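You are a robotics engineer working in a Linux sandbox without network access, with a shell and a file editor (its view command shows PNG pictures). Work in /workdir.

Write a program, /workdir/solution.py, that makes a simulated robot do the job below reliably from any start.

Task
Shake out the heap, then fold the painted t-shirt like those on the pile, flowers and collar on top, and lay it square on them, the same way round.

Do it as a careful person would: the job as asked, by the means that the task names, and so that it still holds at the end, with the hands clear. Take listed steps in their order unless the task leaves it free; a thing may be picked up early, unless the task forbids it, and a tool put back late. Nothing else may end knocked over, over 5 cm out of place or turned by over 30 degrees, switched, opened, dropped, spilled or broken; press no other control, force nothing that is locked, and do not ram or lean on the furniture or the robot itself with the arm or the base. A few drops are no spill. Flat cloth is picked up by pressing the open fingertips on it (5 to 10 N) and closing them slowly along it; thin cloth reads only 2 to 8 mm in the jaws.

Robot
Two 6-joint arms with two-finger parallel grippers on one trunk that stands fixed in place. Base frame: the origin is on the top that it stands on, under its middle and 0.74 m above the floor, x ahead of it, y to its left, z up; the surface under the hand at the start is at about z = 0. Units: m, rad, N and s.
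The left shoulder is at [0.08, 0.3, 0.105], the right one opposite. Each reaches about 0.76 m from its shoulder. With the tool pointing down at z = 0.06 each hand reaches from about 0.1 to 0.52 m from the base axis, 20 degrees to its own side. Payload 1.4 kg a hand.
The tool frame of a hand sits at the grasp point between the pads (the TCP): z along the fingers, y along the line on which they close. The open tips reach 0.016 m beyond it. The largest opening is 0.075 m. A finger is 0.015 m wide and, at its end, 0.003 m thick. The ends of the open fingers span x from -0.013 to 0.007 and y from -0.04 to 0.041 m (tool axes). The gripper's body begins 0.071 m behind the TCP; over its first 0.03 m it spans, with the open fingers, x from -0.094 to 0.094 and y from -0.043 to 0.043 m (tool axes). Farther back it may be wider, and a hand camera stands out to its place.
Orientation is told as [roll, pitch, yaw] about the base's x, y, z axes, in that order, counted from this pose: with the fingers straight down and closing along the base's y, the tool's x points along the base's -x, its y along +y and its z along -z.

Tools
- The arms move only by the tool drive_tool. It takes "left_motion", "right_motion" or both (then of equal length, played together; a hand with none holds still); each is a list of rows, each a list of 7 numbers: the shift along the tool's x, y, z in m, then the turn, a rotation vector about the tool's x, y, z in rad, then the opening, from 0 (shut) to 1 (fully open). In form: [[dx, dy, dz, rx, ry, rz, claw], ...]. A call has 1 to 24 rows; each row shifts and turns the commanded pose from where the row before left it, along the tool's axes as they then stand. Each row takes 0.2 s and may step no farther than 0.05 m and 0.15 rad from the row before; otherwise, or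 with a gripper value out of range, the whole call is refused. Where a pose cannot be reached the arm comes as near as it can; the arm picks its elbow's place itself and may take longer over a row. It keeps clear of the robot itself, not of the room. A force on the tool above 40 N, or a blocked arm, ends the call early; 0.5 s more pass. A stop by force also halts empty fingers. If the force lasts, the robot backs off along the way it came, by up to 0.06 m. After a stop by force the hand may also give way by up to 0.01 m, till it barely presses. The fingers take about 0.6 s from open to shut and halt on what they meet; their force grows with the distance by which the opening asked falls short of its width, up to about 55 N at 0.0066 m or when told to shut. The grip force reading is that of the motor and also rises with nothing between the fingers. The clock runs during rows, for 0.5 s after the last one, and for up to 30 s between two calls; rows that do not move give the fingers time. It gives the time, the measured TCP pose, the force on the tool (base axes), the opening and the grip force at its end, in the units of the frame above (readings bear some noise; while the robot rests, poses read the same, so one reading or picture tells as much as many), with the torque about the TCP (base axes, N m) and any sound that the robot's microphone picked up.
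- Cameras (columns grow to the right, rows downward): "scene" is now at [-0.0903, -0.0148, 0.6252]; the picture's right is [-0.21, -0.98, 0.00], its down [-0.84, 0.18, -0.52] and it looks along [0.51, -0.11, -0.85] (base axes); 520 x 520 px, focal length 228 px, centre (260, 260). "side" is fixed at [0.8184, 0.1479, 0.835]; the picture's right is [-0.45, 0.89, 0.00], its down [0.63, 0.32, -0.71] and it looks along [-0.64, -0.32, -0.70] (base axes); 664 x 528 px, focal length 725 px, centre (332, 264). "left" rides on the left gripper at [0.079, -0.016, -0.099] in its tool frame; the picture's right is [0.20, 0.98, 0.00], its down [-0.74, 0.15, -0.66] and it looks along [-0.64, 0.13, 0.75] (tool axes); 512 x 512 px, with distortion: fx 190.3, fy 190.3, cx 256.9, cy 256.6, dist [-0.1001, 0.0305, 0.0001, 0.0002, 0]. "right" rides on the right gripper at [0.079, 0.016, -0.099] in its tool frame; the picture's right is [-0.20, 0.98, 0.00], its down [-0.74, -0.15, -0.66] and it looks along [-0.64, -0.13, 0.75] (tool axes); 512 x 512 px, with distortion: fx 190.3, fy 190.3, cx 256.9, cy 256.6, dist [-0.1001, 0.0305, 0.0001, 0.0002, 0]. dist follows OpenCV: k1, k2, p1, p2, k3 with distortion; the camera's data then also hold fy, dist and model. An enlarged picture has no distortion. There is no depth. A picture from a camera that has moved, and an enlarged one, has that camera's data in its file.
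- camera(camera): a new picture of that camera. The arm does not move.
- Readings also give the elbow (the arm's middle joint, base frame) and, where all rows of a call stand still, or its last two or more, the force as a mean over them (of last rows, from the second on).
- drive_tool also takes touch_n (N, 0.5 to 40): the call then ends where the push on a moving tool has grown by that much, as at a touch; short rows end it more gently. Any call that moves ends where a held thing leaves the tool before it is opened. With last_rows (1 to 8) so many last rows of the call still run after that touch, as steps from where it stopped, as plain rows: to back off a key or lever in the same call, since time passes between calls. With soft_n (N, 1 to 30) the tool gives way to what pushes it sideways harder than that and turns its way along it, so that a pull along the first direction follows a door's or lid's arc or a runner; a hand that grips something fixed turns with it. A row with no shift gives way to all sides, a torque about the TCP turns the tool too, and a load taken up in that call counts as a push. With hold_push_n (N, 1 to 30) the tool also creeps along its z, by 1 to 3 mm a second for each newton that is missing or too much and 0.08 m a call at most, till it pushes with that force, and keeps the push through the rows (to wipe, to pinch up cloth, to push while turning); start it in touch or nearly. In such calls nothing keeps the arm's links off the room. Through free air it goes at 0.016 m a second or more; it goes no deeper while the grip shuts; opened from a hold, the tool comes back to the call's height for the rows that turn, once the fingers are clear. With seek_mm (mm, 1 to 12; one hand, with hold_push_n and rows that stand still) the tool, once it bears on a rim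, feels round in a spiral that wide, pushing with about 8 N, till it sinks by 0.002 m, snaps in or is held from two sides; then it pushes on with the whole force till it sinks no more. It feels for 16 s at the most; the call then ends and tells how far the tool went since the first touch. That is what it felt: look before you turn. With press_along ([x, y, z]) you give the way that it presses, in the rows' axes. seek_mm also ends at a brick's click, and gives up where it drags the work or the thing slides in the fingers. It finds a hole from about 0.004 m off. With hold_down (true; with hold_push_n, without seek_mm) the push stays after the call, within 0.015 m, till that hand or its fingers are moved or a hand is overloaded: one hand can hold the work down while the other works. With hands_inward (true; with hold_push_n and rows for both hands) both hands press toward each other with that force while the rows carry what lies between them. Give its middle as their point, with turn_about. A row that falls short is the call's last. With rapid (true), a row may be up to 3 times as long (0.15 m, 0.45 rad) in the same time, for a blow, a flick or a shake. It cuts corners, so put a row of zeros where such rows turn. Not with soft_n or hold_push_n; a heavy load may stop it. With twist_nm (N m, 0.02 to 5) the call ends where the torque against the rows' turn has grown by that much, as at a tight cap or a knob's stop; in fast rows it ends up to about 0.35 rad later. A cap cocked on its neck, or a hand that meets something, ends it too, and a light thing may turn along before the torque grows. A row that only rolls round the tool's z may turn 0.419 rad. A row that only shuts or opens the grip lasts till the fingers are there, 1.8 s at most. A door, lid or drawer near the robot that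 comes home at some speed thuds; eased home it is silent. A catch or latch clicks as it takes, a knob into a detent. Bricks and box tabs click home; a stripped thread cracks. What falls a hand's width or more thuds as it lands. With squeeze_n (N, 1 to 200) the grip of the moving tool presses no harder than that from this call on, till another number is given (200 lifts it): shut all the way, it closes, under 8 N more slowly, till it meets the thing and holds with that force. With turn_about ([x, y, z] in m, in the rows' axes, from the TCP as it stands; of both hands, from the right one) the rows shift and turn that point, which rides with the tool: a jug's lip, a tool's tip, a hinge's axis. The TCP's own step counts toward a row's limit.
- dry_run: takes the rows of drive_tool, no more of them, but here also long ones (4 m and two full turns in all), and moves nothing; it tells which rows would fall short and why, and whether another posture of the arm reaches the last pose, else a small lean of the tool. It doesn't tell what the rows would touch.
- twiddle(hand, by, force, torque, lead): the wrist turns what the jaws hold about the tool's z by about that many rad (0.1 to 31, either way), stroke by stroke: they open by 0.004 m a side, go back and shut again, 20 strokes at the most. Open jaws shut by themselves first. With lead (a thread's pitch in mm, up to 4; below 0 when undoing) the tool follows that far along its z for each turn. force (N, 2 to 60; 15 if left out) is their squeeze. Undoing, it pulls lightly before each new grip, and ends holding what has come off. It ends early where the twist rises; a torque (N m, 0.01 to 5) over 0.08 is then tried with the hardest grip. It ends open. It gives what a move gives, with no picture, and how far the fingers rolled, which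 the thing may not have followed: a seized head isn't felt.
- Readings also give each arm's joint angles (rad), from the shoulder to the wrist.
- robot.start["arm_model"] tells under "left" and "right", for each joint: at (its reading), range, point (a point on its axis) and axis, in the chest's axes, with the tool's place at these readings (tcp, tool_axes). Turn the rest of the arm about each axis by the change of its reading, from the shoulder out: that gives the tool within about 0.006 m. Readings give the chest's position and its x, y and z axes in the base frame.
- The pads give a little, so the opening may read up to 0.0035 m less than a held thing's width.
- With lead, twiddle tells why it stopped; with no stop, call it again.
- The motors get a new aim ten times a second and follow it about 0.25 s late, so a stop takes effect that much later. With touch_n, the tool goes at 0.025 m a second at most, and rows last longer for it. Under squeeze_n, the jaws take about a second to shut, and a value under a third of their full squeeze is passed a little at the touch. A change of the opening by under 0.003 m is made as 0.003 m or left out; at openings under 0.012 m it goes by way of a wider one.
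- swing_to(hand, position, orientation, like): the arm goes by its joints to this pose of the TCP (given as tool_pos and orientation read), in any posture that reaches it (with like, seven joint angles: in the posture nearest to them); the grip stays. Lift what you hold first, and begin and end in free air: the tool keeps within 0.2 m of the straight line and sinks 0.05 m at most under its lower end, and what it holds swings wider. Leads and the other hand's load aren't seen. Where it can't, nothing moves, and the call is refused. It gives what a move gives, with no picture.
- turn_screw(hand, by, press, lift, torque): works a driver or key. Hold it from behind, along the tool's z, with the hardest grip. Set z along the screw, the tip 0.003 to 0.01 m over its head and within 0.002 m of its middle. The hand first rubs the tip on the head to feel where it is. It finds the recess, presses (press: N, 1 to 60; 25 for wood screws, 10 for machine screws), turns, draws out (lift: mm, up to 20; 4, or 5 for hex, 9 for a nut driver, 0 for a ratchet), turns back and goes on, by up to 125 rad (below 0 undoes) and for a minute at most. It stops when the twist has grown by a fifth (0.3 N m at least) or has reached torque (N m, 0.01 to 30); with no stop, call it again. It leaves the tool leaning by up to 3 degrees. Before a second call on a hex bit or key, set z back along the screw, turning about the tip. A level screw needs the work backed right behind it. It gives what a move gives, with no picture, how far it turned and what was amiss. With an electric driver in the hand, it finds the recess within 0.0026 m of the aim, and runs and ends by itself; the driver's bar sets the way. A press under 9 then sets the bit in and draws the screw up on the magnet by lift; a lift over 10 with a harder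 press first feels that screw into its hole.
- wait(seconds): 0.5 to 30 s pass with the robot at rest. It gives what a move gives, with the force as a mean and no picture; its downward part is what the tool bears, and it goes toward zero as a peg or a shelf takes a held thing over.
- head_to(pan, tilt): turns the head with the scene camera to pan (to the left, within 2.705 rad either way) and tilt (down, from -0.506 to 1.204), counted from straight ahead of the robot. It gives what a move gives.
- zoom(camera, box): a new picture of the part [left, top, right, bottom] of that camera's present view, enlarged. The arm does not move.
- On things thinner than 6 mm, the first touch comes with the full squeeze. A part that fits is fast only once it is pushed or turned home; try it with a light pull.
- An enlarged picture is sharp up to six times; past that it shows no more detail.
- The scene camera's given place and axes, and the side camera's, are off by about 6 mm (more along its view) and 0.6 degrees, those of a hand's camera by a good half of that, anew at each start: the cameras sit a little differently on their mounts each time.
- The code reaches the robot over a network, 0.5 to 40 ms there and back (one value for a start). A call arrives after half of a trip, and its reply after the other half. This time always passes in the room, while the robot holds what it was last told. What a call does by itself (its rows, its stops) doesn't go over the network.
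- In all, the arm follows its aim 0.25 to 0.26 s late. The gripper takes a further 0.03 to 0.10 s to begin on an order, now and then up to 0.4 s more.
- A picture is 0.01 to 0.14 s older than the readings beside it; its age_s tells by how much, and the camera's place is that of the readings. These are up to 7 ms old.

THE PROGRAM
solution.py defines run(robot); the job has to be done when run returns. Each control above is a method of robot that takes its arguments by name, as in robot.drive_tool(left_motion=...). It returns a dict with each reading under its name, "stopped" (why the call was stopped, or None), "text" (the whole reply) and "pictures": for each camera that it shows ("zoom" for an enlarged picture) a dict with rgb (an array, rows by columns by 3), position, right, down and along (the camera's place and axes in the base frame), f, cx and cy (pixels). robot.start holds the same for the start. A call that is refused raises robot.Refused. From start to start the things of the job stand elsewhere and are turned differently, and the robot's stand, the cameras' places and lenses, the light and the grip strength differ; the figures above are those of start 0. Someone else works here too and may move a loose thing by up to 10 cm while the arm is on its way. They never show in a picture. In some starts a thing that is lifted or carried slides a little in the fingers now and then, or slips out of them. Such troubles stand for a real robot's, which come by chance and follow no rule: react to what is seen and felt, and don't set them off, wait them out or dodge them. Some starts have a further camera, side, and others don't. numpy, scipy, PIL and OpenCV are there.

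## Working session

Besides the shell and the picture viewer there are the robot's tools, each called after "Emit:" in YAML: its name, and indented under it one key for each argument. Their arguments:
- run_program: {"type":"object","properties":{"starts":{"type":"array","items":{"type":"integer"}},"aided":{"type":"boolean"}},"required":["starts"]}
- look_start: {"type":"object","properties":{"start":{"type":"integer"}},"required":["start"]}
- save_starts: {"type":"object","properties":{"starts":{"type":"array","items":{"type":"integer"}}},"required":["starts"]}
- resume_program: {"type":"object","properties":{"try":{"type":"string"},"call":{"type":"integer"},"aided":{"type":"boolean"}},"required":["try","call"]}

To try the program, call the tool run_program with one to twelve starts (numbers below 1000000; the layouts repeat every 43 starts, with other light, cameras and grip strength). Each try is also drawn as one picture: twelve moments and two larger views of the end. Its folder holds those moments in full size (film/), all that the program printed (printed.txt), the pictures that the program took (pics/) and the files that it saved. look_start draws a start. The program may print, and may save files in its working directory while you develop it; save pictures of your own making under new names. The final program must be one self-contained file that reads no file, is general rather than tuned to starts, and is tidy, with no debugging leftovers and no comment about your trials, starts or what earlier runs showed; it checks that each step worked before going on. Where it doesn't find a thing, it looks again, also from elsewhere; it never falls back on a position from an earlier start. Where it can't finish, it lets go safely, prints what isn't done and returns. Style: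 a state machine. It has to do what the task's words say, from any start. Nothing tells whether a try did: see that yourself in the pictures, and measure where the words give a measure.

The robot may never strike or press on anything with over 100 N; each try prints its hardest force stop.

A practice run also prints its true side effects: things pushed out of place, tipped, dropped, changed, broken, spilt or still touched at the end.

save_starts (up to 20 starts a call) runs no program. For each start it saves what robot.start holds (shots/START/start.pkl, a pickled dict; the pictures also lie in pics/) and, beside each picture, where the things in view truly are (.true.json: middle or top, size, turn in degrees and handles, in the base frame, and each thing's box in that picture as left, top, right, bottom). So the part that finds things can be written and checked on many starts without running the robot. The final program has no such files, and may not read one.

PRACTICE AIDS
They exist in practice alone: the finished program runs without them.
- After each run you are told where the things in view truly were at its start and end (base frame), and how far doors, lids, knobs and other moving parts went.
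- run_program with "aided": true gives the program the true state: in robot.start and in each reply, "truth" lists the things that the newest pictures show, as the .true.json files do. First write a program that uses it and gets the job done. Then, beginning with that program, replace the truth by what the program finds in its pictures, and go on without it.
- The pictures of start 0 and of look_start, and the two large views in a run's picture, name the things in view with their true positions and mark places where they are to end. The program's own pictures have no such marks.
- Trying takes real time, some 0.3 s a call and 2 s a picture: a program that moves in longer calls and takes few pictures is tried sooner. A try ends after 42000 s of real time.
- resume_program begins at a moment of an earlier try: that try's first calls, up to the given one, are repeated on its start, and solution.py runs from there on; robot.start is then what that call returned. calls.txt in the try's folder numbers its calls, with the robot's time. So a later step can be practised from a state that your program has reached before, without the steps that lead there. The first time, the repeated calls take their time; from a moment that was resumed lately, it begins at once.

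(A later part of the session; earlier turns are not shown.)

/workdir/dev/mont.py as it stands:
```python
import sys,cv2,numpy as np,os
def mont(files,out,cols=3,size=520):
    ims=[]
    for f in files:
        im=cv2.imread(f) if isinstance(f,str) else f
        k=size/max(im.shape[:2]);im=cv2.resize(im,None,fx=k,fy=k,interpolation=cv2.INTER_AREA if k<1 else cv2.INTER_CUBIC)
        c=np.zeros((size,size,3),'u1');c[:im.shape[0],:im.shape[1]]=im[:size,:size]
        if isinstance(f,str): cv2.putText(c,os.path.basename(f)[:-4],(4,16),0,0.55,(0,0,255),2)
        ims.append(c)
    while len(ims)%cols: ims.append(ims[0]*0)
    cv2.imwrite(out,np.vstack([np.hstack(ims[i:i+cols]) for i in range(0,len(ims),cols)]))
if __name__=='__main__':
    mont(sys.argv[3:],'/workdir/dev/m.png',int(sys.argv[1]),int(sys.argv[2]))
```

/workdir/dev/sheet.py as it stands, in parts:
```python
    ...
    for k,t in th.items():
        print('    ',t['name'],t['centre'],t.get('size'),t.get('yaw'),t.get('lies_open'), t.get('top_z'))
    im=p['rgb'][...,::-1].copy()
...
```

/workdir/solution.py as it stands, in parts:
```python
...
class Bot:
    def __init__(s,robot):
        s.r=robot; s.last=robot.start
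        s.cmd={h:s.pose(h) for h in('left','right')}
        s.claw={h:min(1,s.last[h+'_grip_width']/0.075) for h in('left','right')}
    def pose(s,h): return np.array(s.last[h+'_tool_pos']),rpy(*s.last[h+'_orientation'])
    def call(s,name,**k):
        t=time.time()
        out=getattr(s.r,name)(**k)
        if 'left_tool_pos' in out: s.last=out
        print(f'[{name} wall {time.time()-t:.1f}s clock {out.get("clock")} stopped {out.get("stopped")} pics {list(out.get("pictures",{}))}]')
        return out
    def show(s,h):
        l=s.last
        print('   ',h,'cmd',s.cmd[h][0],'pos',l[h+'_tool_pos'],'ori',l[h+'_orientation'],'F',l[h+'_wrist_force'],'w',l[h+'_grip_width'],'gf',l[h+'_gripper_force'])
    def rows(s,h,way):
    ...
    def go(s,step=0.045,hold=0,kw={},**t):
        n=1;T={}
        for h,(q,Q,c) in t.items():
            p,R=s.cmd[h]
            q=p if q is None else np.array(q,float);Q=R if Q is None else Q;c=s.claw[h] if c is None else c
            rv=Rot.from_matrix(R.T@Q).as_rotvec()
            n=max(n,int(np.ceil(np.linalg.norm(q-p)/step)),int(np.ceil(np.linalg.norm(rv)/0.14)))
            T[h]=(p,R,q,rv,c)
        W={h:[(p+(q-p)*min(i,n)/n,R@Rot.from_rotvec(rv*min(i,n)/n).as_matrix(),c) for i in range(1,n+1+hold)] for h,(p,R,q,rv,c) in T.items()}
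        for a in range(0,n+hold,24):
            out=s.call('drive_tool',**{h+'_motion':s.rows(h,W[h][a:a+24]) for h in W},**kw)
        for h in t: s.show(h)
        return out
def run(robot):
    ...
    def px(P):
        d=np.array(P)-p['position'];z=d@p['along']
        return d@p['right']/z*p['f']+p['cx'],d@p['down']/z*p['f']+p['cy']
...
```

View /workdir/dev/m.png

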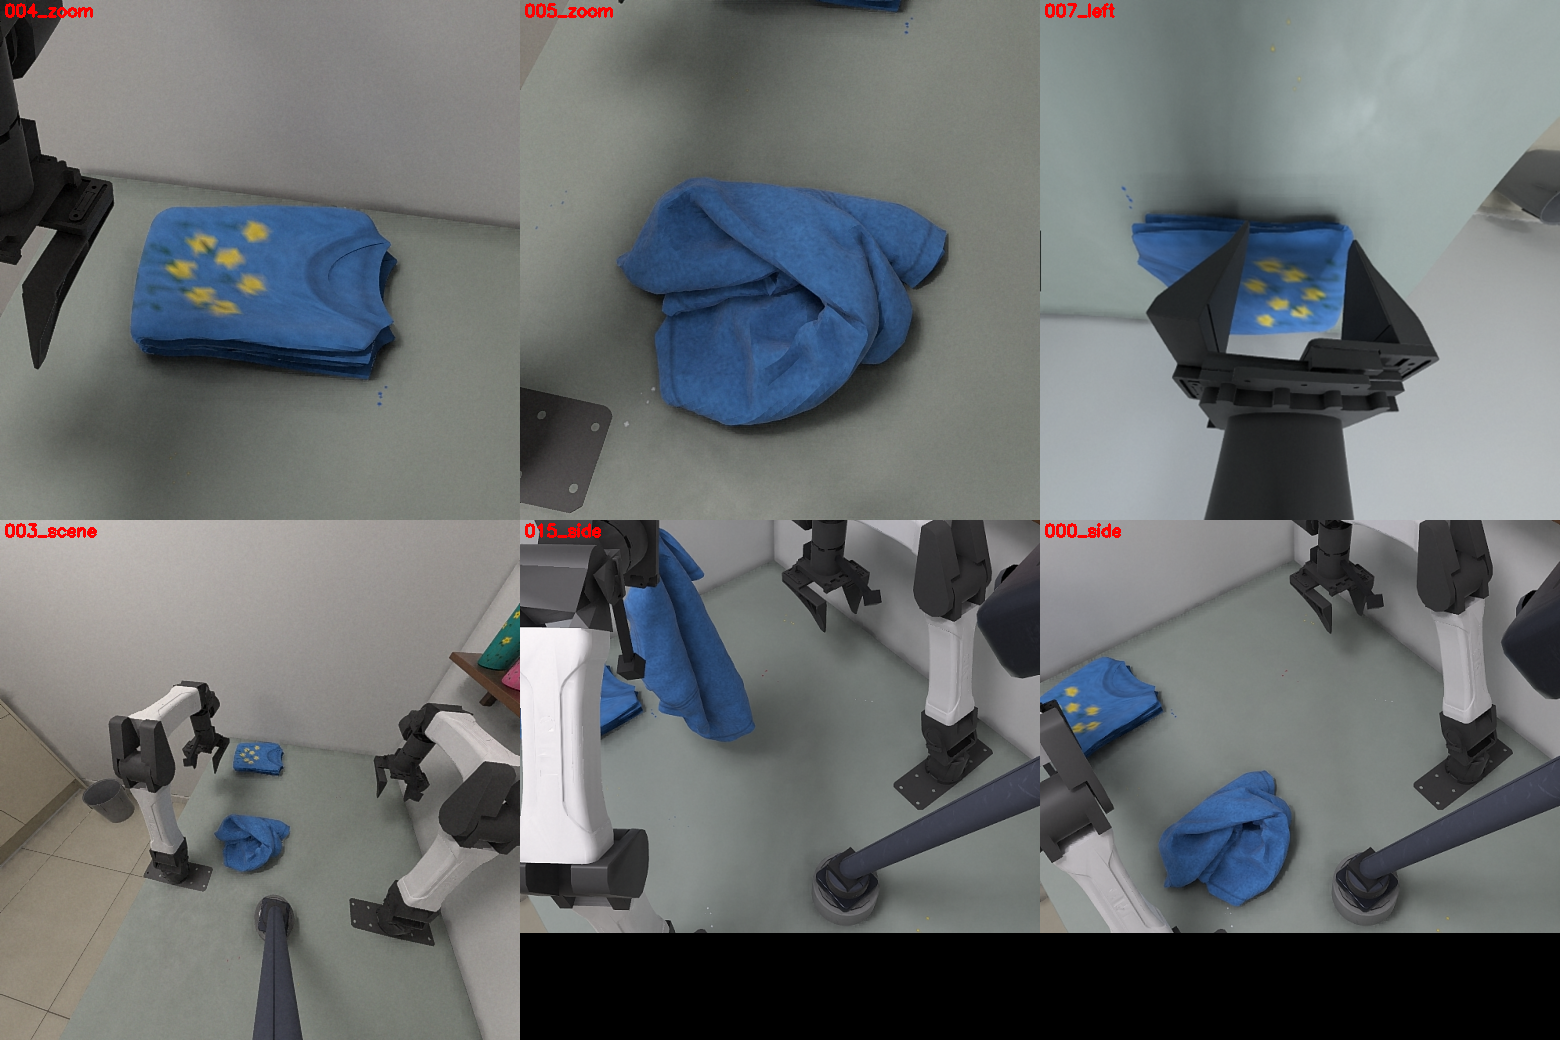

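```bash
cd /workdir && cat > dev/kin.py <<'EOF'
import numpy as np, time, cv2, pickle
from scipy.spatial.transform import Rotation as Rot
np.set_printoptions(precision=3,suppress=True,linewidth=200)
HANDS=('left','right')
DOWN=np.diag([-1.,1,-1])
BASE={'left':np.array([0.06,0.3]),'right':np.array([0.06,-0.3])}
UPPER,FORE,FORE_BEND,WRIST=0.264,0.2522,0.2402,0.074
TOOL=np.array([0.044,0,0.1663])
LOW=np.array([-2.5,-1.536,0.035,-1.536,-1.536,-2.059]);HIGH=np.array([2.5,2.059,3.054,1.536,1.536,2.059])
def rx(a): c,s=np.cos(a),np.sin(a);return np.array([[1,0,0],[0,c,-s],[0,s,c]])
def ry(a): c,s=np.cos(a),np.sin(a);return np.array([[c,0,s],[0,1,0],[-s,0,c]])
def rz(a): c,s=np.cos(a),np.sin(a);return np.array([[c,-s,0],[s,c,0],[0,0,1]])
def rpy(r,p,y): return rz(y)@ry(p)@rx(r)@DOWN
def wrap(a): return (a+np.pi)%(2*np.pi)-np.pi
def ik(h,p,R):
    w=p-R@TOOL;d=w[:2]-BASE[h]
    q1=np.arctan2(d[1],d[0]);M=rz(-q1)@R
    pitch=np.arctan2(M[0,2],M[2,2])%(2*np.pi)
    if pitch>5: pitch-=2*np.pi
    q5=-np.arcsin(np.clip(M[1,2],-1,1));q6=np.arctan2(M[1,0],M[1,1])
    r=np.hypot(*d)-0.02-WRIST*np.sin(pitch);z=w[2]-0.105-WRIST*np.cos(pitch)
    c=(r*r+z*z-UPPER**2-FORE**2)/(2*UPPER*FORE)
    if abs(c)>1: return None
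    e=np.arccos(c)
    q2=np.arctan2(r,z)-np.arctan2(FORE*np.sin(e),UPPER+FORE*c)
    q3=e+FORE_BEND
    return np.array([q1,q2,q3,pitch-q2-q3,q5,q6])
def fk(h,q):
    pitch=q[1]+q[2]+q[3]
    R=rz(q[0])@ry(pitch)@rx(q[4])@rz(q[5])
    pts=[np.array([0.02,0,0.105])]
    for L,a in((UPPER,q[1]),(FORE,q[1]+q[2]-FORE_BEND),(WRIST,pitch)): pts.append(pts[-1]+L*np.array([np.sin(a),0,np.cos(a)]))
    pts=np.array(pts)@rz(q[0]).T+[*BASE[h],0]
    return pts[-1]+R@TOOL,R,pts
def ok(h,p,R,m=0.06):
    q=ik(h,p,R)
    return q is not None and (q>LOW+m).all() and (q<HIGH-m).all() and q[2]>FORE_BEND+0.3
def feasible(h,p,R):
    d=p[:2]-BASE[h];a=np.arctan2(d[1],d[0])
    for t in np.arange(0,2.2,0.02):
        for s in(1,-1):
            Q=rz(a)@ry(-s*t)@rz(-a)@R
            if ok(h,p,Q): return Q
    return None
def radial(h,p,tilt=0,roll=0):
    d=np.array(p[:2])-BASE[h];return rz(np.arctan2(d[1],d[0]))@ry(-tilt)@DOWN@rz(roll)
EOF
cat > dev/t1.py <<'EOF'
from kin import *
for s in (0,5,11):
    d=pickle.load(open(f'../shots/{s}/start.pkl','rb'))
    for h in HANDS:
        p=np.array(d[h+'_tool_pos']);R=rpy(*d[h+'_orientation']);q=ik(h,p,R)
        print(q,d[h+'_joint angles'],fk(h,q)[0]-p)
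print(ik('left',np.array([0.3392,0.0626,0.4487]),rpy(-0.036,-1.173,-0.761)),[0.646, 0.037, 0.0, 0.763, 1.175, 1.428, -0.045])
print('min tilt (deg) by radius (cols) and height (rows)')
rs=np.arange(0.05,0.8,0.05);print('    ',(rs*100).round().astype(int))
for z in (0.015,0.06,0.1,0.15,0.2,0.3,0.4,0.5,0.6,0.7,0.75):
    o=[]
    for r in rs:
        p=np.array([0.06+r,0.3,z]);Q=feasible('left',p,DOWN)
        o.append(-99 if Q is None else int(np.degrees(np.arctan2(Q[0,2],-Q[2,2]))))
    print(z,o)
EOF
cd dev; python3 t1.py; cd ..; python3 - <<'EOF'
import json,glob,pickle,numpy as np
for s in range(33):
    for f in glob.glob(f'/workdir/shots/{s}/pics/*.true.json'):
        for t in json.load(open(f))['things']:
            if 'shirt' not in t['name']: print(s,t['name'],t['centre'])
EOF
```

```text
[-0.007  0.44   1.322  1.394  0.    -0.008] [0.007, 0.44, 0.0, 1.321, 1.395, 1.571, 0.009] [ 0.  0. -0.]
[ 0.007  0.452  1.286  1.43  -0.004  0.009] [0.007, 0.452, 0.0, 1.285, 1.429, 1.567, 0.007] [ 0.  0. -0.]
[-0.007  0.443  1.291  1.429  0.    -0.009] [0.007, 0.442, 0.0, 1.293, 1.428, 1.569, 0.009] [0. 0. 0.]
[ 0.005  0.431  1.286  1.429 -0.003  0.01 ] [0.003, 0.431, 0.0, 1.286, 1.429, 1.567, 0.009] [0. 0. 0.]
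[-0.007  0.44   1.342  1.371  0.006 -0.007] [0.007, 0.44, 0.0, 1.344, 1.372, 1.566, 0.007] [0. 0. 0.]
[ 0.209  0.449  1.294  1.419 -0.006  0.209] [0.209, 0.449, 0.0, 1.295, 1.419, 1.564, 0.208] [ 0.  0. -0.]
[-0.646  0.035  0.764  1.173  0.142  0.045] [0.646, 0.037, 0.0, 0.763, 1.175, 1.428, -0.045]
min tilt (deg) by radius (cols) and height (rows)
     [ 5 10 15 20 25 30 35 40 45 50 55 60 65 70 75]
0.015 [0, 0, 0, 0, 0, 0, 0, 0, 0, 9, 20, 32, 43, 57, 75]
0.06 [0, 0, 0, 0, 0, 0, 0, 0, 2, 13, 24, 35, 46, 59, 76]
0.1 [4, 0, 0, 0, 0, 0, 0, 1, 8, 17, 28, 38, 50, 63, 79]
0.15 [-99, 9, 0, 0, 0, 0, 3, 8, 14, 24, 34, 44, 55, 67, 83]
0.2 [-99, 29, 17, 11, 9, 10, 12, 17, 22, 30, 41, 50, 60, 72, 89]
0.3 [-99, -99, 42, 35, 32, 32, 32, 35, 41, 48, 56, 65, 74, 87, -99]
0.4 [-99, -99, 60, 56, 52, 51, 52, 56, 61, 67, 74, 82, 92, 108, -99]
0.5 [-99, -99, -99, 74, 73, 73, 75, 79, 82, 88, 95, 103, 119, -99, -99]
0.6 [-99, -99, -99, 98, 97, 97, 98, 101, 105, 111, 120, -99, -99, -99, -99]
0.7 [-99, -99, -99, 121, 121, 121, 123, -99, -99, -99, -99, -99, -99, -99, -99]
0.75 [-99, -99, -99, -99, -99, -99, -99, -99, -99, -99, -99, -99, -99, -99, -99]
2 pink painted ornament [0.412, -0.405, 0.56]
2 pink painted ornament [0.412, -0.405, 0.56]
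2 pink painted ornament [0.412, -0.405, 0.56]
2 pink painted ornament [0.412, -0.405, 0.56]
6 pink painted ornament [0.412, -0.405, 0.56]
6 pink painted ornament [0.412, -0.405, 0.56]
6 pink painted ornament [0.412, -0.405, 0.56]
6 pink painted ornament [0.412, -0.405, 0.56]
25 pink painted ornament [0.412, -0.405, 0.56]
25 pink painted ornament [0.412, -0.405, 0.56]
25 pink painted ornament [0.412, -0.405, 0.56]
25 pink painted ornament [0.412, -0.405, 0.56]
26 pink painted ornament [0.412, -0.405, 0.56]
26 pink painted ornament [0.412, -0.405, 0.56]
26 pink painted ornament [0.412, -0.405, 0.56]
26 pink painted ornament [0.412, -0.405, 0.56]
28 pink painted ornament [0.412, -0.405, 0.56]
28 pink painted ornament [0.412, -0.405, 0.56]
28 pink painted ornament [0.412, -0.405, 0.56]
28 pink painted ornament [0.412, -0.405, 0.56]
```

```bash
cd /workdir && cat > dev/bot.py <<'EOF'
class Bot:
    def __init__(s,robot):
        s.r=robot; s.last=robot.start; s.n=0; s.truth=robot.start.get('truth')
        if 'left_tool_pos' in s.last: s.sync()
    def sync(s):
        s.cmd={h:s.pose(h) for h in HANDS}
        s.claw={h:(min(1,s.last[h+'_grip_width']/0.075) if s.last[h+'_grip_width']>0.015 else 0) for h in HANDS}
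    def pose(s,h): return np.array(s.last[h+'_tool_pos']),rpy(*s.last[h+'_orientation'])
    def call(s,name,**k):
        t=time.time();c0=s.last.get('clock',0)
        out=getattr(s.r,name)(**k);s.n+=1
        if 'left_tool_pos' in out: s.last=out
        if out.get('truth'): s.truth=out['truth']
        extra=[l for l in out['text'].split('\n') if not l.startswith(('left_','right_','chest','clock','head','stops so')) and 'joints allow' not in l]
        print(f'[{s.n} {name} wall {time.time()-t:.1f} dt {s.last.get("clock",0)-c0:.1f} clock {s.last.get("clock")}]',extra if name not in('zoom','camera') else '')
        return out
    def shirt(s):
        return next((t for t in s.truth if t['name'].startswith('painted')),None)
    def show(s,h):
        l=s.last;p,R=s.pose(h)
        print('     ',h,'cmd',s.cmd[h][0],'err',(p-s.cmd[h][0])*1000,'rot',np.degrees(Rot.from_matrix(R@s.cmd[h][1].T).as_rotvec()).round(1),'F',l[h+'_wrist_force'],'w',l[h+'_grip_width'],'gf',l[h+'_gripper_force'])
    def rows(s,h,way):
        p,R=s.cmd[h];rows=[]
        for q,Q,c in way:
            rows.append([*(R.T@(q-p)),*Rot.from_matrix(R.T@Q).as_rotvec(),c]);p,R=q,Q
        s.cmd[h]=(p,R);s.claw[h]=c
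        return [[float(x) for x in r] for r in rows]
    def plan(s,legs):
        """legs: list of dict(hand=(p,R,claw), step=, n=)"""
        hands=[h for h in HANDS if any(h in l for l in legs)]
        cur={h:(*s.cmd[h],s.claw[h]) for h in hands};W={h:[] for h in hands}
        for leg in legs:
            step=leg.get('step',0.045);turn=0.44 if step>0.05 or leg.get('rapid') else 0.147
            T={};n=leg.get('n',1)
            for h in hands:
                p,R,c=cur[h];q,Q,k=leg.get(h,(None,None,None))
                q=p if q is None else np.array(q,float);Q=R if Q is None else Q;k=c if k is None else k
                Q=feasible(h,q,Q)
                assert Q is not None,(h,q)
                rv=Rot.from_matrix(R.T@Q).as_rotvec();T[h]=(p,R,c,q,rv,k)
                n=max(n,int(np.ceil(np.linalg.norm(q-p)/step)),int(np.ceil(np.linalg.norm(rv)/turn)))
            while True:
                seg={};good=True
                for h,(p,R,c,q,rv,k) in T.items():
                    seg[h]=[];P=R
                    for i in range(1,n+1):
                        x=p+(q-p)*i/n;Q=R@Rot.from_rotvec(rv*i/n).as_matrix()
                        F=feasible(h,x,Q)
                        if F is None: print('infeasible on way',h,x);F=Q
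                        good&=Rot.from_matrix(P.T@F).magnitude()<=turn+0.002;P=F
                        seg[h].append((x,F,c+(k-c)*i/n if leg.get('ramp') else k))
                if good: break
                n+=1;assert n<80
            for h in hands: W[h]+=seg[h];cur[h]=seg[h][-1]
        return W
    def go(s,*legs,**kw):
        W=s.plan(legs);n=len(next(iter(W.values())))
        for a in range(0,n,24):
            out=s.call('drive_tool',**{h+'_motion':s.rows(h,W[h][a:a+24]) for h in W},**kw)
            if out['stopped']:
                for h in W: s.cmd[h]=s.pose(h)
                break
        for h in W: s.show(h)
        return out
    def px(s,p,P):
        d=np.array(P)-p['position'];z=d@p['along']
        return d@p['right']/z*p['f']+p['cx'],d@p['down']/z*p['f']+p['cy']
    def look(s,P=(0.3,0,0),half=0.4):
        if not hasattr(s,'cam'): s.cam=s.call('camera',camera='scene')['pictures']['scene']
        u,v=s.px(s.cam,P);r=half/np.linalg.norm(np.array(P)-s.cam['position'])*s.cam['f']
        o=s.call('zoom',camera='scene',box=[max(0,u-r),max(0,v-r),min(520,u+r),min(520,v+r)])
        if s.truth: print('      truth',{k:v for k,v in (s.shirt() or {}).items() if k in('own_corners','neck','lies_open','top_z','centre')})
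        return o['pictures']['zoom']
    def mark(s,name):
        print('MARK',name,s.n); print('STATE',repr(dict(n=s.n,cmd={h:(s.cmd[h][0].tolist(),s.cmd[h][1].tolist()) for h in HANDS},claw=s.claw)))
EOF
cat dev/kin.py dev/bot.py > solution.py; cat >> solution.py <<'EOF'
def run(robot):
    import os; print(os.getcwd(), time.time())
    b=Bot(robot)
    L,Rr='left','right'
    b.go({L:([0.3,0.27,0.12],DOWN,1),Rr:([0.3,-0.2,0.1],DOWN,0.6)})
    b.call('head_to',pan=0.0,tilt=0.95)
    # bare table
    b.go({Rr:([0.3,-0.25,0.045],DOWN,0.6)})
    b.go({Rr:([0.3,-0.25,0.028],DOWN,0.6)})
    b.go({Rr:(None,None,None),'n':6},hold_push_n=7)
    b.go({Rr:(None,None,None),'n':2})
    b.go({Rr:(None,None,0),'n':6,'ramp':1},hold_push_n=7)
    b.go({Rr:([0.3,-0.25,0.06],None,None)})
    b.go({Rr:(None,None,0.6)})
    b.go({Rr:([0.3,-0.25,0.03],None,None)})
    for z in (0.02,0.014,0.008,0.002,-0.004):
        b.go({Rr:([0.3,-0.25,z],None,None)})
    b.go({Rr:([0.3,-0.22,0.1],None,1)})
    c=np.array(b.shirt()['centre'])
    b.look(c,0.2)
    R=radial(L,c)
    b.go({L:([c[0],c[1],0.13],R,1)},{L:([c[0],c[1],0.045],R,1)})
    b.go({L:(None,None,0),'n':4,'ramp':1})
    top=np.array([0.33,0.03,0.58])
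    b.go({L:([c[0],c[1],0.15],None,None)},{L:(top,radial(L,top,1.5),None)})
    b.look([0.33,0,0.3],0.35)
    up=np.array([0,0,0.1])
    b.go(*[{L:(top-up*k,None,None),'step':0.14} for k in (1,0,1,0,1,0)],{L:(top,None,None),'n':3},rapid=True)
    b.look([0.33,0,0.3],0.35)
    b.mark('hang')
    print(time.time())
EOF
(for i in $(seq 30); do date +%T; top -bn1 | sed -n 7,11p; sleep 10; done > /tmp/top.log 2>&1 &)
```

```text
(no output)
```

Emit:
run_program:
  starts: [5,0,2,16]
  aided: true

```text
start 5: the program ran to its end; ended at 28 s after 24 calls; force stops 1, the hardest at 40 N; side effects: painted tee is still touched; picture: runs/005_start5/film.png
truly, at the start (base frame, m): painted t-shirt middle [0.209, 0.102, 0.027], its own corners (two of the hem, then the upper outer ends) [[0.217, 0.096, 0.001], [0.196, 0.15, 0.001], [0.183, 0.188, 0.002], [0.24, 0.016, 0.001]], the middle of its top edge [0.237, 0.206, 0.003], 24% lying open; folded blue t-shirt middle [0.59, 0.162, 0.031], turned -172.0 degrees; folded blue t-shirt middle [0.597, 0.157, 0.01], turned -174.0 degrees
truly, at the end (base frame, m): painted t-shirt middle [0.348, -0.006, 0.541], its own corners (two of the hem, then the upper outer ends) [[0.341, -0.055, 0.426], [0.397, -0.044, 0.421], [0.315, 0.001, 0.484], [0.407, -0.022, 0.511]], the middle of its top edge [0.385, 0.017, 0.469], 10% lying open; pink painted ornament middle [0.412, -0.405, 0.56], turned -110.0 degrees
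e_tool wall 0.4 dt 0.7 clock 14.7] []
      right cmd [ 0.3   -0.25   0.002] err [ 0.6  0.3 13.9] rot [ 0.3 -0.1 -0. ] F [1.1, 0.2, 13.9] w 0.0445 gf 0.0
[15 drive_tool wall 0.4 dt 0.7 clock 15.4] []
      right cmd [ 0.3   -0.25  -0.004] err [ 0.3  0.7 19.7] rot [ 0.3 -0.1  0.1] F [1.6, -1.2, 17.3] w 0.0445 gf 0.0
[16 drive_tool wall 0.6 dt 1.1 clock 16.5] []
      right cmd [ 0.3  -0.22  0.1 ] err [-0.6 -3.  -3.4] rot [-0.7  0.1  0.1] F [-0.5, -1.3, -1.8] w 0.0746 gf 0.0
[17 camera wall 0.4 dt 0.0 clock 16.5] 
[18 zoom wall 0.3 dt 0.0 clock 16.5] 
      truth {'centre': [0.209, 0.102, 0.027], 'top_z': 0.077, 'own_corners': [[0.217, 0.096, 0.001], [0.196, 0.15, 0.001], [0.183, 0.188, 0.002], [0.24, 0.016, 0.001]], 'lies_open': 0.24, 'neck': [0.237, 0.206, 0.003]}
[19 drive_tool wall 5.0 dt 2.3 clock 18.8] []
      left cmd [0.209 0.102 0.045] err [-0.3 -0.7  2.9] rot [-0.6 -0.1  0.3] F [1.0, -0.8, 1.7] w 0.0749 gf 0.0
[20 drive_tool wall 28.1 dt 2.5 clock 21.3] []
      left cmd [0.209 0.102 0.045] err [0.4 2.1 1.1] rot [ 0.1 -0.2 -0.1] F [-0.9, 1.0, 1.3] w 0.0083 gf 53.7
[21 drive_tool wall 43.5 dt 3.5 clock 24.8] []
      left cmd [0.33 0.03 0.58] err [-1.5 -2.3 -9. ] rot [ 1.   2.2 -1.2] F [-1.0, 0.7, -5.9] w 0.008 gf 52.6
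[22 zoom wall 0.5 dt 0.0 clock 24.8] 
      truth {'centre': [0.35, -0.013, 0.536], 'top_z': 0.627, 'own_corners': [[0.355, -0.076, 0.431], [0.407, -0.068, 0.432], [0.312, -0.016, 0.479], [0.41, -0.034, 0.511]], 'lies_open': 0.11, 'neck': [0.393, 0.007, 0.463]}
[23 drive_tool wall 37.3 dt 3.3 clock 28.1] []
      left cmd [0.33 0.03 0.58] err [-0.6 -1.9 -1.7] rot [-0.2  0.6 -1. ] F [-0.6, 1.6, -2.9] w 0.008 gf 52.9
[24 zoom wall 0.4 dt 0.0 clock 28.1] 
      truth {'centre': [0.348, -0.006, 0.541], 'top_z': 0.634, 'own_corners': [[0.341, -0.055, 0.426], [0.397, -0.044, 0.421], [0.315, 0.001, 0.484], [0.407, -0.022, 0.511]], 'lies_open': 0.1, 'neck': [0.385, 0.017, 0.469]}
MARK hang 24
STATE {'n': 24, 'cmd': {'left': ([0.33, 0.03, 0.58], [[0.0770652715683109, 0.7071067811865474, 0.7028946890666498], [-0.07706527156831092, 0.7071067811865474, -0.7028946890666496], [-0.9940432021980758, -2.80723615848652e-17, 0.10898675223987098]]), 'right': ([0.3, -0.22, 0.10000000000000002], [[-0.9999980000006676, 1.3999876333684324e-05, -0.0019999496668996848], [7.231877757629133e-18, 0.9999755001000414, 0.0069999428334733904], [0.0019999986666669333, 0.006999928833592391, -0.999973500149708]])}, 'claw': {'left': 0.0, 'right': 1}}
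1798776785.9269938

start 0: the program ran to its end; ended at 29 s after 24 calls; force stops 0; side effects: painted tee is still touched; picture: runs/005_start0/film.png
truly, at the start (base frame, m): painted t-shirt middle [0.298, -0.049, 0.028], its own corners (two of the hem, then the upper outer ends) [[0.298, 0.017, 0.002], [0.222, -0.035, 0.002], [0.205, -0.071, 0.001], [0.365, 0.016, 0.001]], the middle of its top edge [0.305, -0.15, 0.002], 20% lying open; folded blue t-shirt middle [0.589, -0.306, 0.031], turned 146.0 degrees; folded blue t-shirt middle [0.591, -0.314, 0.01], turned 143.0 degrees
truly, at the end (base frame, m): painted t-shirt middle [0.354, 0.011, 0.45], its own corners (two of the hem, then the upper outer ends) [[0.317, 0.021, 0.372], [0.356, -0.019, 0.487], [0.273, -0.027, 0.415], [0.351, 0.085, 0.255]], the middle of its top edge [0.423, -0.061, 0.335], 13% lying open; folded blue t-shirt middle [0.589, -0.306, 0.031], turned 146.0 degrees; folded blue t-shirt middle [0.591, -0.314, 0.01], turned 143.0 degrees
 0.8 clock 14.3] []
      right cmd [ 0.3   -0.25   0.002] err [ 1.4  1.7 11.8] rot [ 0.8 -0.2  0.4] F [1.0, -2.6, 25.9] w 0.0451 gf 0.0
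[15 drive_tool wall 0.5 dt 0.8 clock 15.1] []
      right cmd [ 0.3   -0.25  -0.004] err [ 0.2  1.4 16.9] rot [ 1.  -0.1  0.4] F [1.8, -2.9, 29.3] w 0.0451 gf 0.1
[16 drive_tool wall 0.7 dt 1.3 clock 16.4] []
      right cmd [ 0.3  -0.22  0.1 ] err [ -0.4  -1.7 -21.5] rot [-0.5  0.1 -0.1] F [-3.5, -0.1, -2.3] w 0.0749 gf 0.0
[17 camera wall 0.4 dt 0.0 clock 16.4] 
[18 zoom wall 0.3 dt 0.0 clock 16.4] 
      truth {'centre': [0.298, -0.049, 0.028], 'top_z': 0.073, 'own_corners': [[0.298, 0.017, 0.002], [0.222, -0.035, 0.002], [0.205, -0.071, 0.001], [0.365, 0.016, 0.001]], 'lies_open': 0.2, 'neck': [0.305, -0.15, 0.002]}
[19 drive_tool wall 5.1 dt 2.6 clock 19.0] []
      left cmd [ 0.298 -0.049  0.045] err [-0.8  2.2  6.7] rot [-0.6 -0.4  0.3] F [-2.2, 3.6, -0.2] w 0.0749 gf 0.0
[20 drive_tool wall 37.8 dt 3.2 clock 22.2] []
      left cmd [ 0.298 -0.049  0.045] err [-1.9  3.9  4.3] rot [0.  0.3 0.2] F [-1.2, 0.3, 0.2] w 0.0074 gf 36.3
[21 drive_tool wall 35.9 dt 3.3 clock 25.5] []
      left cmd [0.33 0.03 0.58] err [ -1.2  -2.3 -10.4] rot [ 1.3  1.2 -0.5] F [1.3, -1.9, 5.0] w 0.007 gf 35.0
[22 zoom wall 0.6 dt 0.0 clock 25.5] 
      truth {'centre': [0.354, 0.003, 0.441], 'top_z': 0.597, 'own_corners': [[0.312, 0.021, 0.364], [0.352, -0.02, 0.474], [0.272, -0.04, 0.408], [0.345, 0.072, 0.247]], 'lies_open': 0.13, 'neck': [0.455, -0.063, 0.335]}
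[23 drive_tool wall 34.6 dt 3.3 clock 28.8] []
      left cmd [0.33 0.03 0.58] err [-0.6  5.4 -0.3] rot [ 0.5  0.2 -0.4] F [-1.3, 0.8, -2.4] w 0.007 gf 34.9
[24 zoom wall 0.8 dt 0.0 clock 28.8] 
      truth {'centre': [0.354, 0.011, 0.45], 'top_z': 0.607, 'own_corners': [[0.317, 0.02, 0.372], [0.356, -0.019, 0.487], [0.274, -0.028, 0.415], [0.351, 0.085, 0.254]], 'lies_open': 0.13, 'neck': [0.423, -0.06, 0.335]}
MARK hang 24
STATE {'n': 24, 'cmd': {'left': ([0.33, 0.03, 0.58], [[0.07706527156831128, 0.7071067811865475, 0.7028946890666498], [-0.07706527156831114, 0.7071067811865474, -0.7028946890666498], [-0.9940432021980756, 7.356637233462471e-17, 0.10898675223987143]]), 'right': ([0.3, -0.22, 0.10000000000000002], [[-1.0000000000000027, -1.1613721720518649e-17, 7.636475607922422e-19], [1.1613721720518664e-17, 0.9999999999999998, -2.313869629128619e-20], [7.636475607922396e-19, 2.3138696291286172e-20, -0.9999999999999999]])}, 'claw': {'left': 0.0, 'right': 1}}
1798776786.2951365

start 2: the program ran to its end; ended at 28 s after 24 calls; force stops 0; side effects: painted tee is still touched; picture: runs/005_start2/film.png
truly, at the start (base frame, m): painted t-shirt middle [0.194, 0.111, 0.028], its own corners (two of the hem, then the upper outer ends) [[0.149, 0.063, 0.002], [0.24, 0.049, 0.002], [0.278, 0.064, 0.001], [0.101, 0.109, 0.001]], the middle of its top edge [0.258, 0.19, 0.002], 20% lying open; folded blue t-shirt middle [0.542, 0.139, 0.031], turned 162.0 degrees; folded blue t-shirt middle [0.546, 0.131, 0.01], turned 159.0 degrees; pink painted ornament middle [0.412, -0.405, 0.56], turned -110.0 degrees
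truly, at the end (base frame, m): painted t-shirt middle [0.351, 0.0, 0.486], its own corners (two of the hem, then the upper outer ends) [[0.286, -0.043, 0.462], [0.38, -0.025, 0.596], [0.375, 0.091, 0.554], [0.38, -0.056, 0.246]], the middle of its top edge [0.348, 0.055, 0.434], 11% lying open; pink painted ornament middle [0.412, -0.405, 0.56], turned -110.0 degrees; folded blue t-shirt middle [0.546, 0.131, 0.01], turned 159.0 degrees; folded blue t-shirt middle [0.542, 0.139, 0.031], turned 162.0 degrees

[14 drive_tool wall 0.4 dt 0.7 clock 14.2] []
      right cmd [ 0.3   -0.25   0.002] err [-0.6 -0.3 11. ] rot [ 0.1 -0.4 -0.1] F [0.9, 0.3, 26.2] w 0.0452 gf 0.1
[15 drive_tool wall 0.4 dt 0.8 clock 15.0] []
      right cmd [ 0.3   -0.25  -0.004] err [-1.9 -0.4 15.4] rot [ 0.  -0.1 -0. ] F [-0.7, -1.0, 30.7] w 0.0452 gf 0.0
[16 drive_tool wall 0.6 dt 1.1 clock 16.1] []
      right cmd [ 0.3  -0.22  0.1 ] err [ -0.7  -0.1 -24. ] rot [ 0.4  0.5 -0. ] F [-2.4, -1.6, 0.6] w 0.0749 gf 0.0
[17 camera wall 0.4 dt 0.0 clock 16.1] 
[18 zoom wall 0.3 dt 0.0 clock 16.1] 
      truth {'centre': [0.194, 0.111, 0.028], 'top_z': 0.073, 'own_corners': [[0.149, 0.063, 0.002], [0.24, 0.049, 0.002], [0.278, 0.064, 0.001], [0.101, 0.109, 0.001]], 'lies_open': 0.2, 'neck': [0.258, 0.19, 0.002]}
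[19 drive_tool wall 4.5 dt 2.4 clock 18.5] []
      left cmd [0.194 0.111 0.045] err [-0.2 -3.3  3. ] rot [-0.4  0.1  0.2] F [0.5, -0.3, 1.9] w 0.0749 gf 0.2
[20 drive_tool wall 29.5 dt 2.5 clock 21.0] []
      left cmd [0.194 0.111 0.045] err [-0.5 -1.1  0.3] rot [-0.1  0.1 -0.2] F [0.4, -1.1, 0.4] w 0.0082 gf 50.0
[21 drive_tool wall 48.9 dt 3.6 clock 24.6] []
      left cmd [0.33 0.03 0.58] err [-1.8 -3.6 -7.2] rot [ 1.8  0.8 -0.5] F [-1.8, 0.3, -5.7] w 0.0082 gf 49.3
[22 zoom wall 0.8 dt 0.0 clock 24.6] 
      truth {'centre': [0.354, -0.004, 0.487], 'top_z': 0.63, 'own_corners': [[0.303, -0.067, 0.47], [0.38, -0.023, 0.594], [0.401, 0.05, 0.603], [0.389, -0.064, 0.249]], 'lies_open': 0.11, 'neck': [0.35, 0.059, 0.435]}
[23 drive_tool wall 49.8 dt 3.3 clock 27.9] []
      left cmd [0.33 0.03 0.58] err [-1.9 -4.5 -5.5] rot [ 1.   0.  -0.7] F [0.2, 0.1, -2.1] w 0.0082 gf 48.9
[24 zoom wall 0.6 dt 0.0 clock 27.9] 
      truth {'centre': [0.352, 0.0, 0.486], 'top_z': 0.632, 'own_corners': [[0.286, -0.043, 0.462], [0.38, -0.025, 0.596], [0.375, 0.091, 0.554], [0.381, -0.056, 0.246]], 'lies_open': 0.11, 'neck': [0.349, 0.055, 0.434]}
MARK hang 24
STATE {'n': 24, 'cmd': {'left': ([0.33, 0.03, 0.58], [[0.07706527156831079, 0.7071067811865475, 0.7028946890666498], [-0.07706527156831076, 0.7071067811865475, -0.7028946890666499], [-0.994043202198076, 2.796868910686746e-17, 0.10898675223987092]]), 'right': ([0.3, -0.22, 0.10000000000000002], [[-1.0000000000000027, -1.1483968453984094e-17, -4.1683696783233673e-19], [1.1483968453984114e-17, 0.9999999999999998, 1.6521469778194508e-18], [-4.168369678323357e-19, -1.652146977819451e-18, -1.0]])}, 'claw': {'left': 0.0, 'right': 1}}
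1798776805.248914

start 16: the program ran to its end; ended at 27 s after 24 calls; force stops 0; side effects: painted tee is still touched; picture: runs/005_start16/film.png
truly, at the start (base frame, m): painted t-shirt middle [0.273, -0.037, 0.027], its own corners (two of the hem, then the upper outer ends) [[0.282, -0.041, 0.001], [0.247, 0.005, 0.001], [0.223, 0.038, 0.002], [0.327, -0.111, 0.001]], the middle of its top edge [0.27, 0.07, 0.003], 24% lying open; folded blue t-shirt middle [0.535, -0.264, 0.031], turned 153.0 degrees; folded blue t-shirt middle [0.538, -0.272, 0.01], turned 150.0 degrees
truly, at the end (base frame, m): painted t-shirt middle [0.338, -0.001, 0.546], its own corners (two of the hem, then the upper outer ends) [[0.326, -0.062, 0.43], [0.38, -0.044, 0.416], [0.303, 0.002, 0.49], [0.396, -0.017, 0.547]], the middle of its top edge [0.373, 0.011, 0.459], 10% lying open; folded blue t-shirt middle [0.535, -0.264, 0.031], turned 153.0 degrees; folded blue t-shirt middle [0.538, -0.272, 0.01], turned 150.0 degrees
[14 drive_tool wall 0.4 dt 0.7 clock 13.6] []
      right cmd [ 0.3   -0.25   0.002] err [ 0.  -0.2 13.7] rot [-0.5 -0.2 -0.1] F [0.0, 1.2, 26.7] w 0.045 gf 0.0
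[15 drive_tool wall 0.4 dt 0.7 clock 14.3] []
      right cmd [ 0.3   -0.25  -0.004] err [-2.7  0.3 17.3] rot [-0.6  0.4  0. ] F [1.8, 0.9, 31.9] w 0.045 gf 0.0
[16 drive_tool wall 0.6 dt 1.1 clock 15.4] []
      right cmd [ 0.3  -0.22  0.1 ] err [ -2.   -0.8 -21.3] rot [ 0.4  0.3 -0. ] F [-0.4, 0.0, -1.2] w 0.075 gf 0.1
[17 camera wall 0.4 dt 0.0 clock 15.4] 
[18 zoom wall 0.3 dt 0.0 clock 15.4] 
      truth {'centre': [0.273, -0.037, 0.027], 'top_z': 0.077, 'own_corners': [[0.282, -0.041, 0.001], [0.247, 0.005, 0.001], [0.223, 0.038, 0.002], [0.327, -0.111, 0.001]], 'lies_open': 0.24, 'neck': [0.27, 0.07, 0.003]}
[19 drive_tool wall 4.4 dt 2.3 clock 17.7] []
      left cmd [ 0.273 -0.037  0.045] err [0.2 3.3 4.7] rot [-0.7 -0.3  0.4] F [1.7, -4.3, 1.8] w 0.075 gf 0.0
[20 drive_tool wall 34.4 dt 2.8 clock 20.5] []
      left cmd [ 0.273 -0.037  0.045] err [0.1 5.8 1.9] rot [ 0.1 -0.4  0.3] F [-4.1, 5.7, 0.2] w 0.0085 gf 50.6
[21 drive_tool wall 43.5 dt 3.3 clock 23.8] []
      left cmd [0.33 0.03 0.58] err [-3.6 -1.3 -7.2] rot [ 1.1  1.2 -0.7] F [-1.6, 1.1, -6.7] w 0.0084 gf 51.5
[22 zoom wall 0.5 dt 0.0 clock 23.8] 
      truth {'centre': [0.343, -0.008, 0.54], 'top_z': 0.63, 'own_corners': [[0.35, -0.094, 0.444], [0.398, -0.061, 0.422], [0.303, -0.012, 0.481], [0.4, -0.022, 0.549]], 'lies_open': 0.12, 'neck': [0.369, 0.003, 0.45]}
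[23 drive_tool wall 41.8 dt 3.4 clock 27.2] []
      left cmd [0.33 0.03 0.58] err [-2.9 -0.7  3.8] rot [ 0.4  0.4 -0.8] F [-0.5, 2.3, -4.0] w 0.0084 gf 50.9
[24 zoom wall 0.8 dt 0.0 clock 27.2] 
      truth {'centre': [0.338, -0.001, 0.546], 'top_z': 0.639, 'own_corners': [[0.326, -0.062, 0.43], [0.38, -0.044, 0.416], [0.303, 0.002, 0.49], [0.396, -0.017, 0.547]], 'lies_open': 0.1, 'neck': [0.373, 0.011, 0.459]}
MARK hang 24
STATE {'n': 24, 'cmd': {'left': ([0.33, 0.03, 0.58], [[0.07706527156831122, 0.7071067811865476, 0.7028946890666499], [-0.07706527156831121, 0.7071067811865475, -0.7028946890666498], [-0.9940432021980758, 1.7305190698986705e-17, 0.10898675223987142]]), 'right': ([0.3, -0.22, 0.10000000000000002], [[-1.0000000000000027, -1.1507378179559878e-17, -3.3027891880135987e-19], [1.150737817955989e-17, 0.9999999999999999, 8.544070120144718e-19], [-3.3027891880135866e-19, -8.544070120144719e-19, -1.0]])}, 'claw': {'left': 0.0, 'right': 1}}
1798776796.1712747
```

```bash
cd /workdir; ls runs; sed -n 13,24p /tmp/top.log; for d in $(ls -d runs/* | tail -4); do head -1 $d/printed.txt; tail -1 $d/printed.txt; done; cat $(ls -d runs/* | tail -4 | head -1)/printed.txt | cut -c1-330
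```

```text
002_start1
004_start5
005_start0
005_start16
005_start2
005_start5
04:11:11
  PID USER      PR  NI    VIRT    RES    SHR S  %CPU  %MEM     TIME+ COMMAND
    1 root      10 -10   70100  16688   9976 S   0.0   0.4   0:07.53 process_a+
    2 root      20   0       0      0      0 S   0.0   0.0   0:00.00 kthreadd
    3 root      20   0       0      0      0 S   0.0   0.0   0:00.00 pool_work+
    4 root       0 -20       0      0      0 I   0.0   0.0   0:00.00 kworker/R+
04:11:22
  PID USER      PR  NI    VIRT    RES    SHR S  %CPU  %MEM     TIME+ COMMAND
  443 root      20   0   21120  15404   5556 S   5.0   0.4   0:04.49 python3.13
    1 root      10 -10   69400  16004   9976 S   0.0   0.4   0:07.56 process_a+
    2 root      20   0       0      0      0 S   0.0   0.0   0:00.00 kthreadd
    3 root      20   0       0      0      0 S   0.0   0.0   0:00.00 pool_work+
/workdir/runs/005_start0 1798776661.544084
1798776786.2951365
/workdir/runs/005_start16 1798776661.3749576
1798776796.1712747
/workdir/runs/005_start2 1798776661.1342316
1798776805.248914
/workdir/runs/005_start5 1798776660.7691703
1798776785.9269938
/workdir/runs/005_start0 1798776661.544084
[1 drive_tool wall 0.7 dt 1.4 clock 1.4] []
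      left cmd [0.3  0.27 0.12] err [ 1.6  0.2 -0.4] rot [ 0.1  0.3 -0. ] F [3.0, -0.3, 1.8] w 0.0749 gf 0.1
      right cmd [ 0.3 -0.2  0.1] err [-0.1  0.4  0.4] rot [0.3 0.3 0.3] F [2.5, -0.1, 0.6] w 0.0451 gf 0.2
[2 head_to wall 0.6 dt 1.1 clock 2.5] []
[3 drive_tool wall 0.5 dt 1.0 clock 3.5] []
      right cmd [ 0.3   -0.25   0.045] err [-1.   1.7  2.2] rot [ 0.3 -0.1  0.2] F [3.2, 0.9, 0.1] w 0.0451 gf 0.1
[4 drive_tool wall 0.4 dt 0.7 clock 4.2] []
      right cmd [ 0.3   -0.25   0.028] err [-0.2  0.8  1.9] rot [ 0.3 -0.1  0.2] F [-2.2, 0.0, -0.3] w 0.0451 gf 0.1
[5 drive_tool wall 0.9 dt 1.7 clock 5.9] []
      right cmd [ 0.3   -0.25   0.028] err [  0.3   0.8 -12. ] rot [ 0.3 -0.2  0.2] F [0.4, -0.1, 5.2] w 0.0451 gf 0.2
[6 drive_tool wall 0.6 dt 0.9 clock 6.8] []
      right cmd [ 0.3   -0.25   0.028] err [  0.2   0.8 -11.9] rot [ 0.3 -0.2  0.2] F [0.7, 0.4, 5.4] w 0.0451 gf 0.0
[7 drive_tool wall 1.1 dt 2.0 clock 8.8] []
      right cmd [ 0.3   -0.25   0.028] err [  1.1   6.8 -12.6] rot [ 2.1 -0.4 -0.2] F [-0.2, 1.0, 5.6] w 0.0 gf 42.7
[8 drive_tool wall 0.4 dt 0.7 clock 9.5] []
      right cmd [ 0.3  -0.25  0.06] err [ -0.8   2.6 -23.2] rot [ 0.6  0.9 -0.2] F [-1.7, 0.1, -2.0] w 0.0 gf 42.3
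[9 drive_tool wall 0.6 dt 1.1 clock 10.6] []
      right cmd [ 0.3  -0.25  0.06] err [ -0.4   1.4 -20.8] rot [-0.   0.3  0.2] F [-2.5, -1.1, -0.1] w 0.0454 gf 0.1
[10 drive_tool wall 0.4 dt 0.7 clock 11.3] []
      right cmd [ 0.3  -0.25  0.03] err [  2.1   1.4 -13.8] rot [ 0.1 -0.2  0.2] F [0.3, -0.2, 6.4] w 0.0451 gf 0.0
[11 drive_tool wall 0.5 dt 0.8 clock 12.1] []
      right cmd [ 0.3  -0.25  0.02] err [ 2.1  1.3 -4.4] rot [ 0.2 -0.2  0.2] F [2.5, -0.6, 13.5] w 0.0451 gf 0.1
[12 drive_tool wall 0.4 dt 0.7 clock 12.8] []
      right cmd [ 0.3   -0.25   0.014] err [2.1 1.6 1.2] rot [ 0.5 -0.3  0.3] F [3.0, -0.8, 16.8] w 0.0451 gf 0.1
[13 drive_tool wall 0.4 dt 0.7 clock 13.5] []
      right cmd [ 0.3   -0.25   0.008] err [2.1 1.5 6.9] rot [ 0.7 -0.3  0.4] F [1.6, -1.4, 22.1] w 0.0451 gf 0.0
[14 drive_tool wall 0.4 dt 0.8 clock 14.3] []
      right cmd [ 0.3   -0.25   0.002] err [ 1.4  1.7 11.8] rot [ 0.8 -0.2  0.4] F [1.0, -2.6, 25.9] w 0.0451 gf 0.0
[15 drive_tool wall 0.5 dt 0.8 clock 15.1] []
      right cmd [ 0.3   -0.25  -0.004] err [ 0.2  1.4 16.9] rot [ 1.  -0.1  0.4] F [1.8, -2.9, 29.3] w 0.0451 gf 0.1
[16 drive_tool wall 0.7 dt 1.3 clock 16.4] []
      right cmd [ 0.3  -0.22  0.1 ] err [ -0.4  -1.7 -21.5] rot [-0.5  0.1 -0.1] F [-3.5, -0.1, -2.3] w 0.0749 gf 0.0
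[17 camera wall 0.4 dt 0.0 clock 16.4] 
[18 zoom wall 0.3 dt 0.0 clock 16.4] 
      truth {'centre': [0.298, -0.049, 0.028], 'top_z': 0.073, 'own_corners': [[0.298, 0.017, 0.002], [0.222, -0.035, 0.002], [0.205, -0.071, 0.001], [0.365, 0.016, 0.001]], 'lies_open': 0.2, 'neck': [0.305, -0.15, 0.002]}
[19 drive_tool wall 5.1 dt 2.6 clock 19.0] []
      left cmd [ 0.298 -0.049  0.045] err [-0.8  2.2  6.7] rot [-0.6 -0.4  0.3] F [-2.2, 3.6, -0.2] w 0.0749 gf 0.0
[20 drive_tool wall 37.8 dt 3.2 clock 22.2] []
      left cmd [ 0.298 -0.049  0.045] err [-1.9  3.9  4.3] rot [0.  0.3 0.2] F [-1.2, 0.3, 0.2] w 0.0074 gf 36.3
[21 drive_tool wall 35.9 dt 3.3 clock 25.5] []
      left cmd [0.33 0.03 0.58] err [ -1.2  -2.3 -10.4] rot [ 1.3  1.2 -0.5] F [1.3, -1.9, 5.0] w 0.007 gf 35.0
[22 zoom wall 0.6 dt 0.0 clock 25.5] 
      truth {'centre': [0.354, 0.003, 0.441], 'top_z': 0.597, 'own_corners': [[0.312, 0.021, 0.364], [0.352, -0.02, 0.474], [0.272, -0.04, 0.408], [0.345, 0.072, 0.247]], 'lies_open': 0.13, 'neck': [0.455, -0.063, 0.335]}
[23 drive_tool wall 34.6 dt 3.3 clock 28.8] []
      left cmd [0.33 0.03 0.58] err [-0.6  5.4 -0.3] rot [ 0.5  0.2 -0.4] F [-1.3, 0.8, -2.4] w 0.007 gf 34.9
[24 zoom wall 0.8 dt 0.0 clock 28.8] 
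      truth {'centre': [0.354, 0.011, 0.45], 'top_z': 0.607, 'own_corners': [[0.317, 0.02, 0.372], [0.356, -0.019, 0.487], [0.274, -0.028, 0.415], [0.351, 0.085, 0.254]], 'lies_open': 0.13, 'neck': [0.423, -0.06, 0.335]}
MARK hang 24
STATE {'n': 24, 'cmd': {'left': ([0.33, 0.03, 0.58], [[0.07706527156831128, 0.7071067811865475, 0.7028946890666498], [-0.07706527156831114, 0.7071067811865474, -0.7028946890666498], [-0.9940432021980756, 7.356637233462471e-17, 0.10898675223987143]]), 'right': ([0.3, -0.22, 0.10000000000000002], [[-1.0000000000000027, -1.16137217
1798776786.2951365
```

```bash
cd /workdir; grep -A1 -E "stopped|leant|reach" runs/005_start*/printed.txt | cut -c1-330; python3 dev/mont.py 4 390 runs/005_start{5,0,2,16}/pics/019_zoom.png runs/005_start{5,0,2,16}/pics/025_zoom.png 2>&1 | tail -1; ls runs/005_start5/pics | grep png
```

```text
runs/005_start5/printed.txt:[10 drive_tool wall 0.6 dt 1.0 clock 11.8] ['stopped in row 1 (right hand): the force on the tool passed its limit at 40 N (the readings are from after the stop); the commanded pose is now the measured one']
runs/005_start5/printed.txt-      right cmd [ 0.3   -0.249  0.017] err [0. 0. 0.] rot [0. 0. 0.] F [-0.4, 0.1, 1.3] w 0.0448 gf 0.1
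AttributeError: 'NoneType' object has no attribute 'shape'
000_left.png
000_right.png
000_scene.png
000_side.png
019_scene.png
020_zoom.png
025_zoom.png
027_zoom.png
```

```bash
cd /workdir; python3 dev/mont.py 4 390 $(for s in 5 0 2 16; do ls runs/005_start$s/pics/*zoom.png | sed -n 1p; done) $(for s in 5 0 2 16; do ls runs/005_start$s/pics/*zoom.png | sed -n 3p; done)
```

```text
(no output)
```

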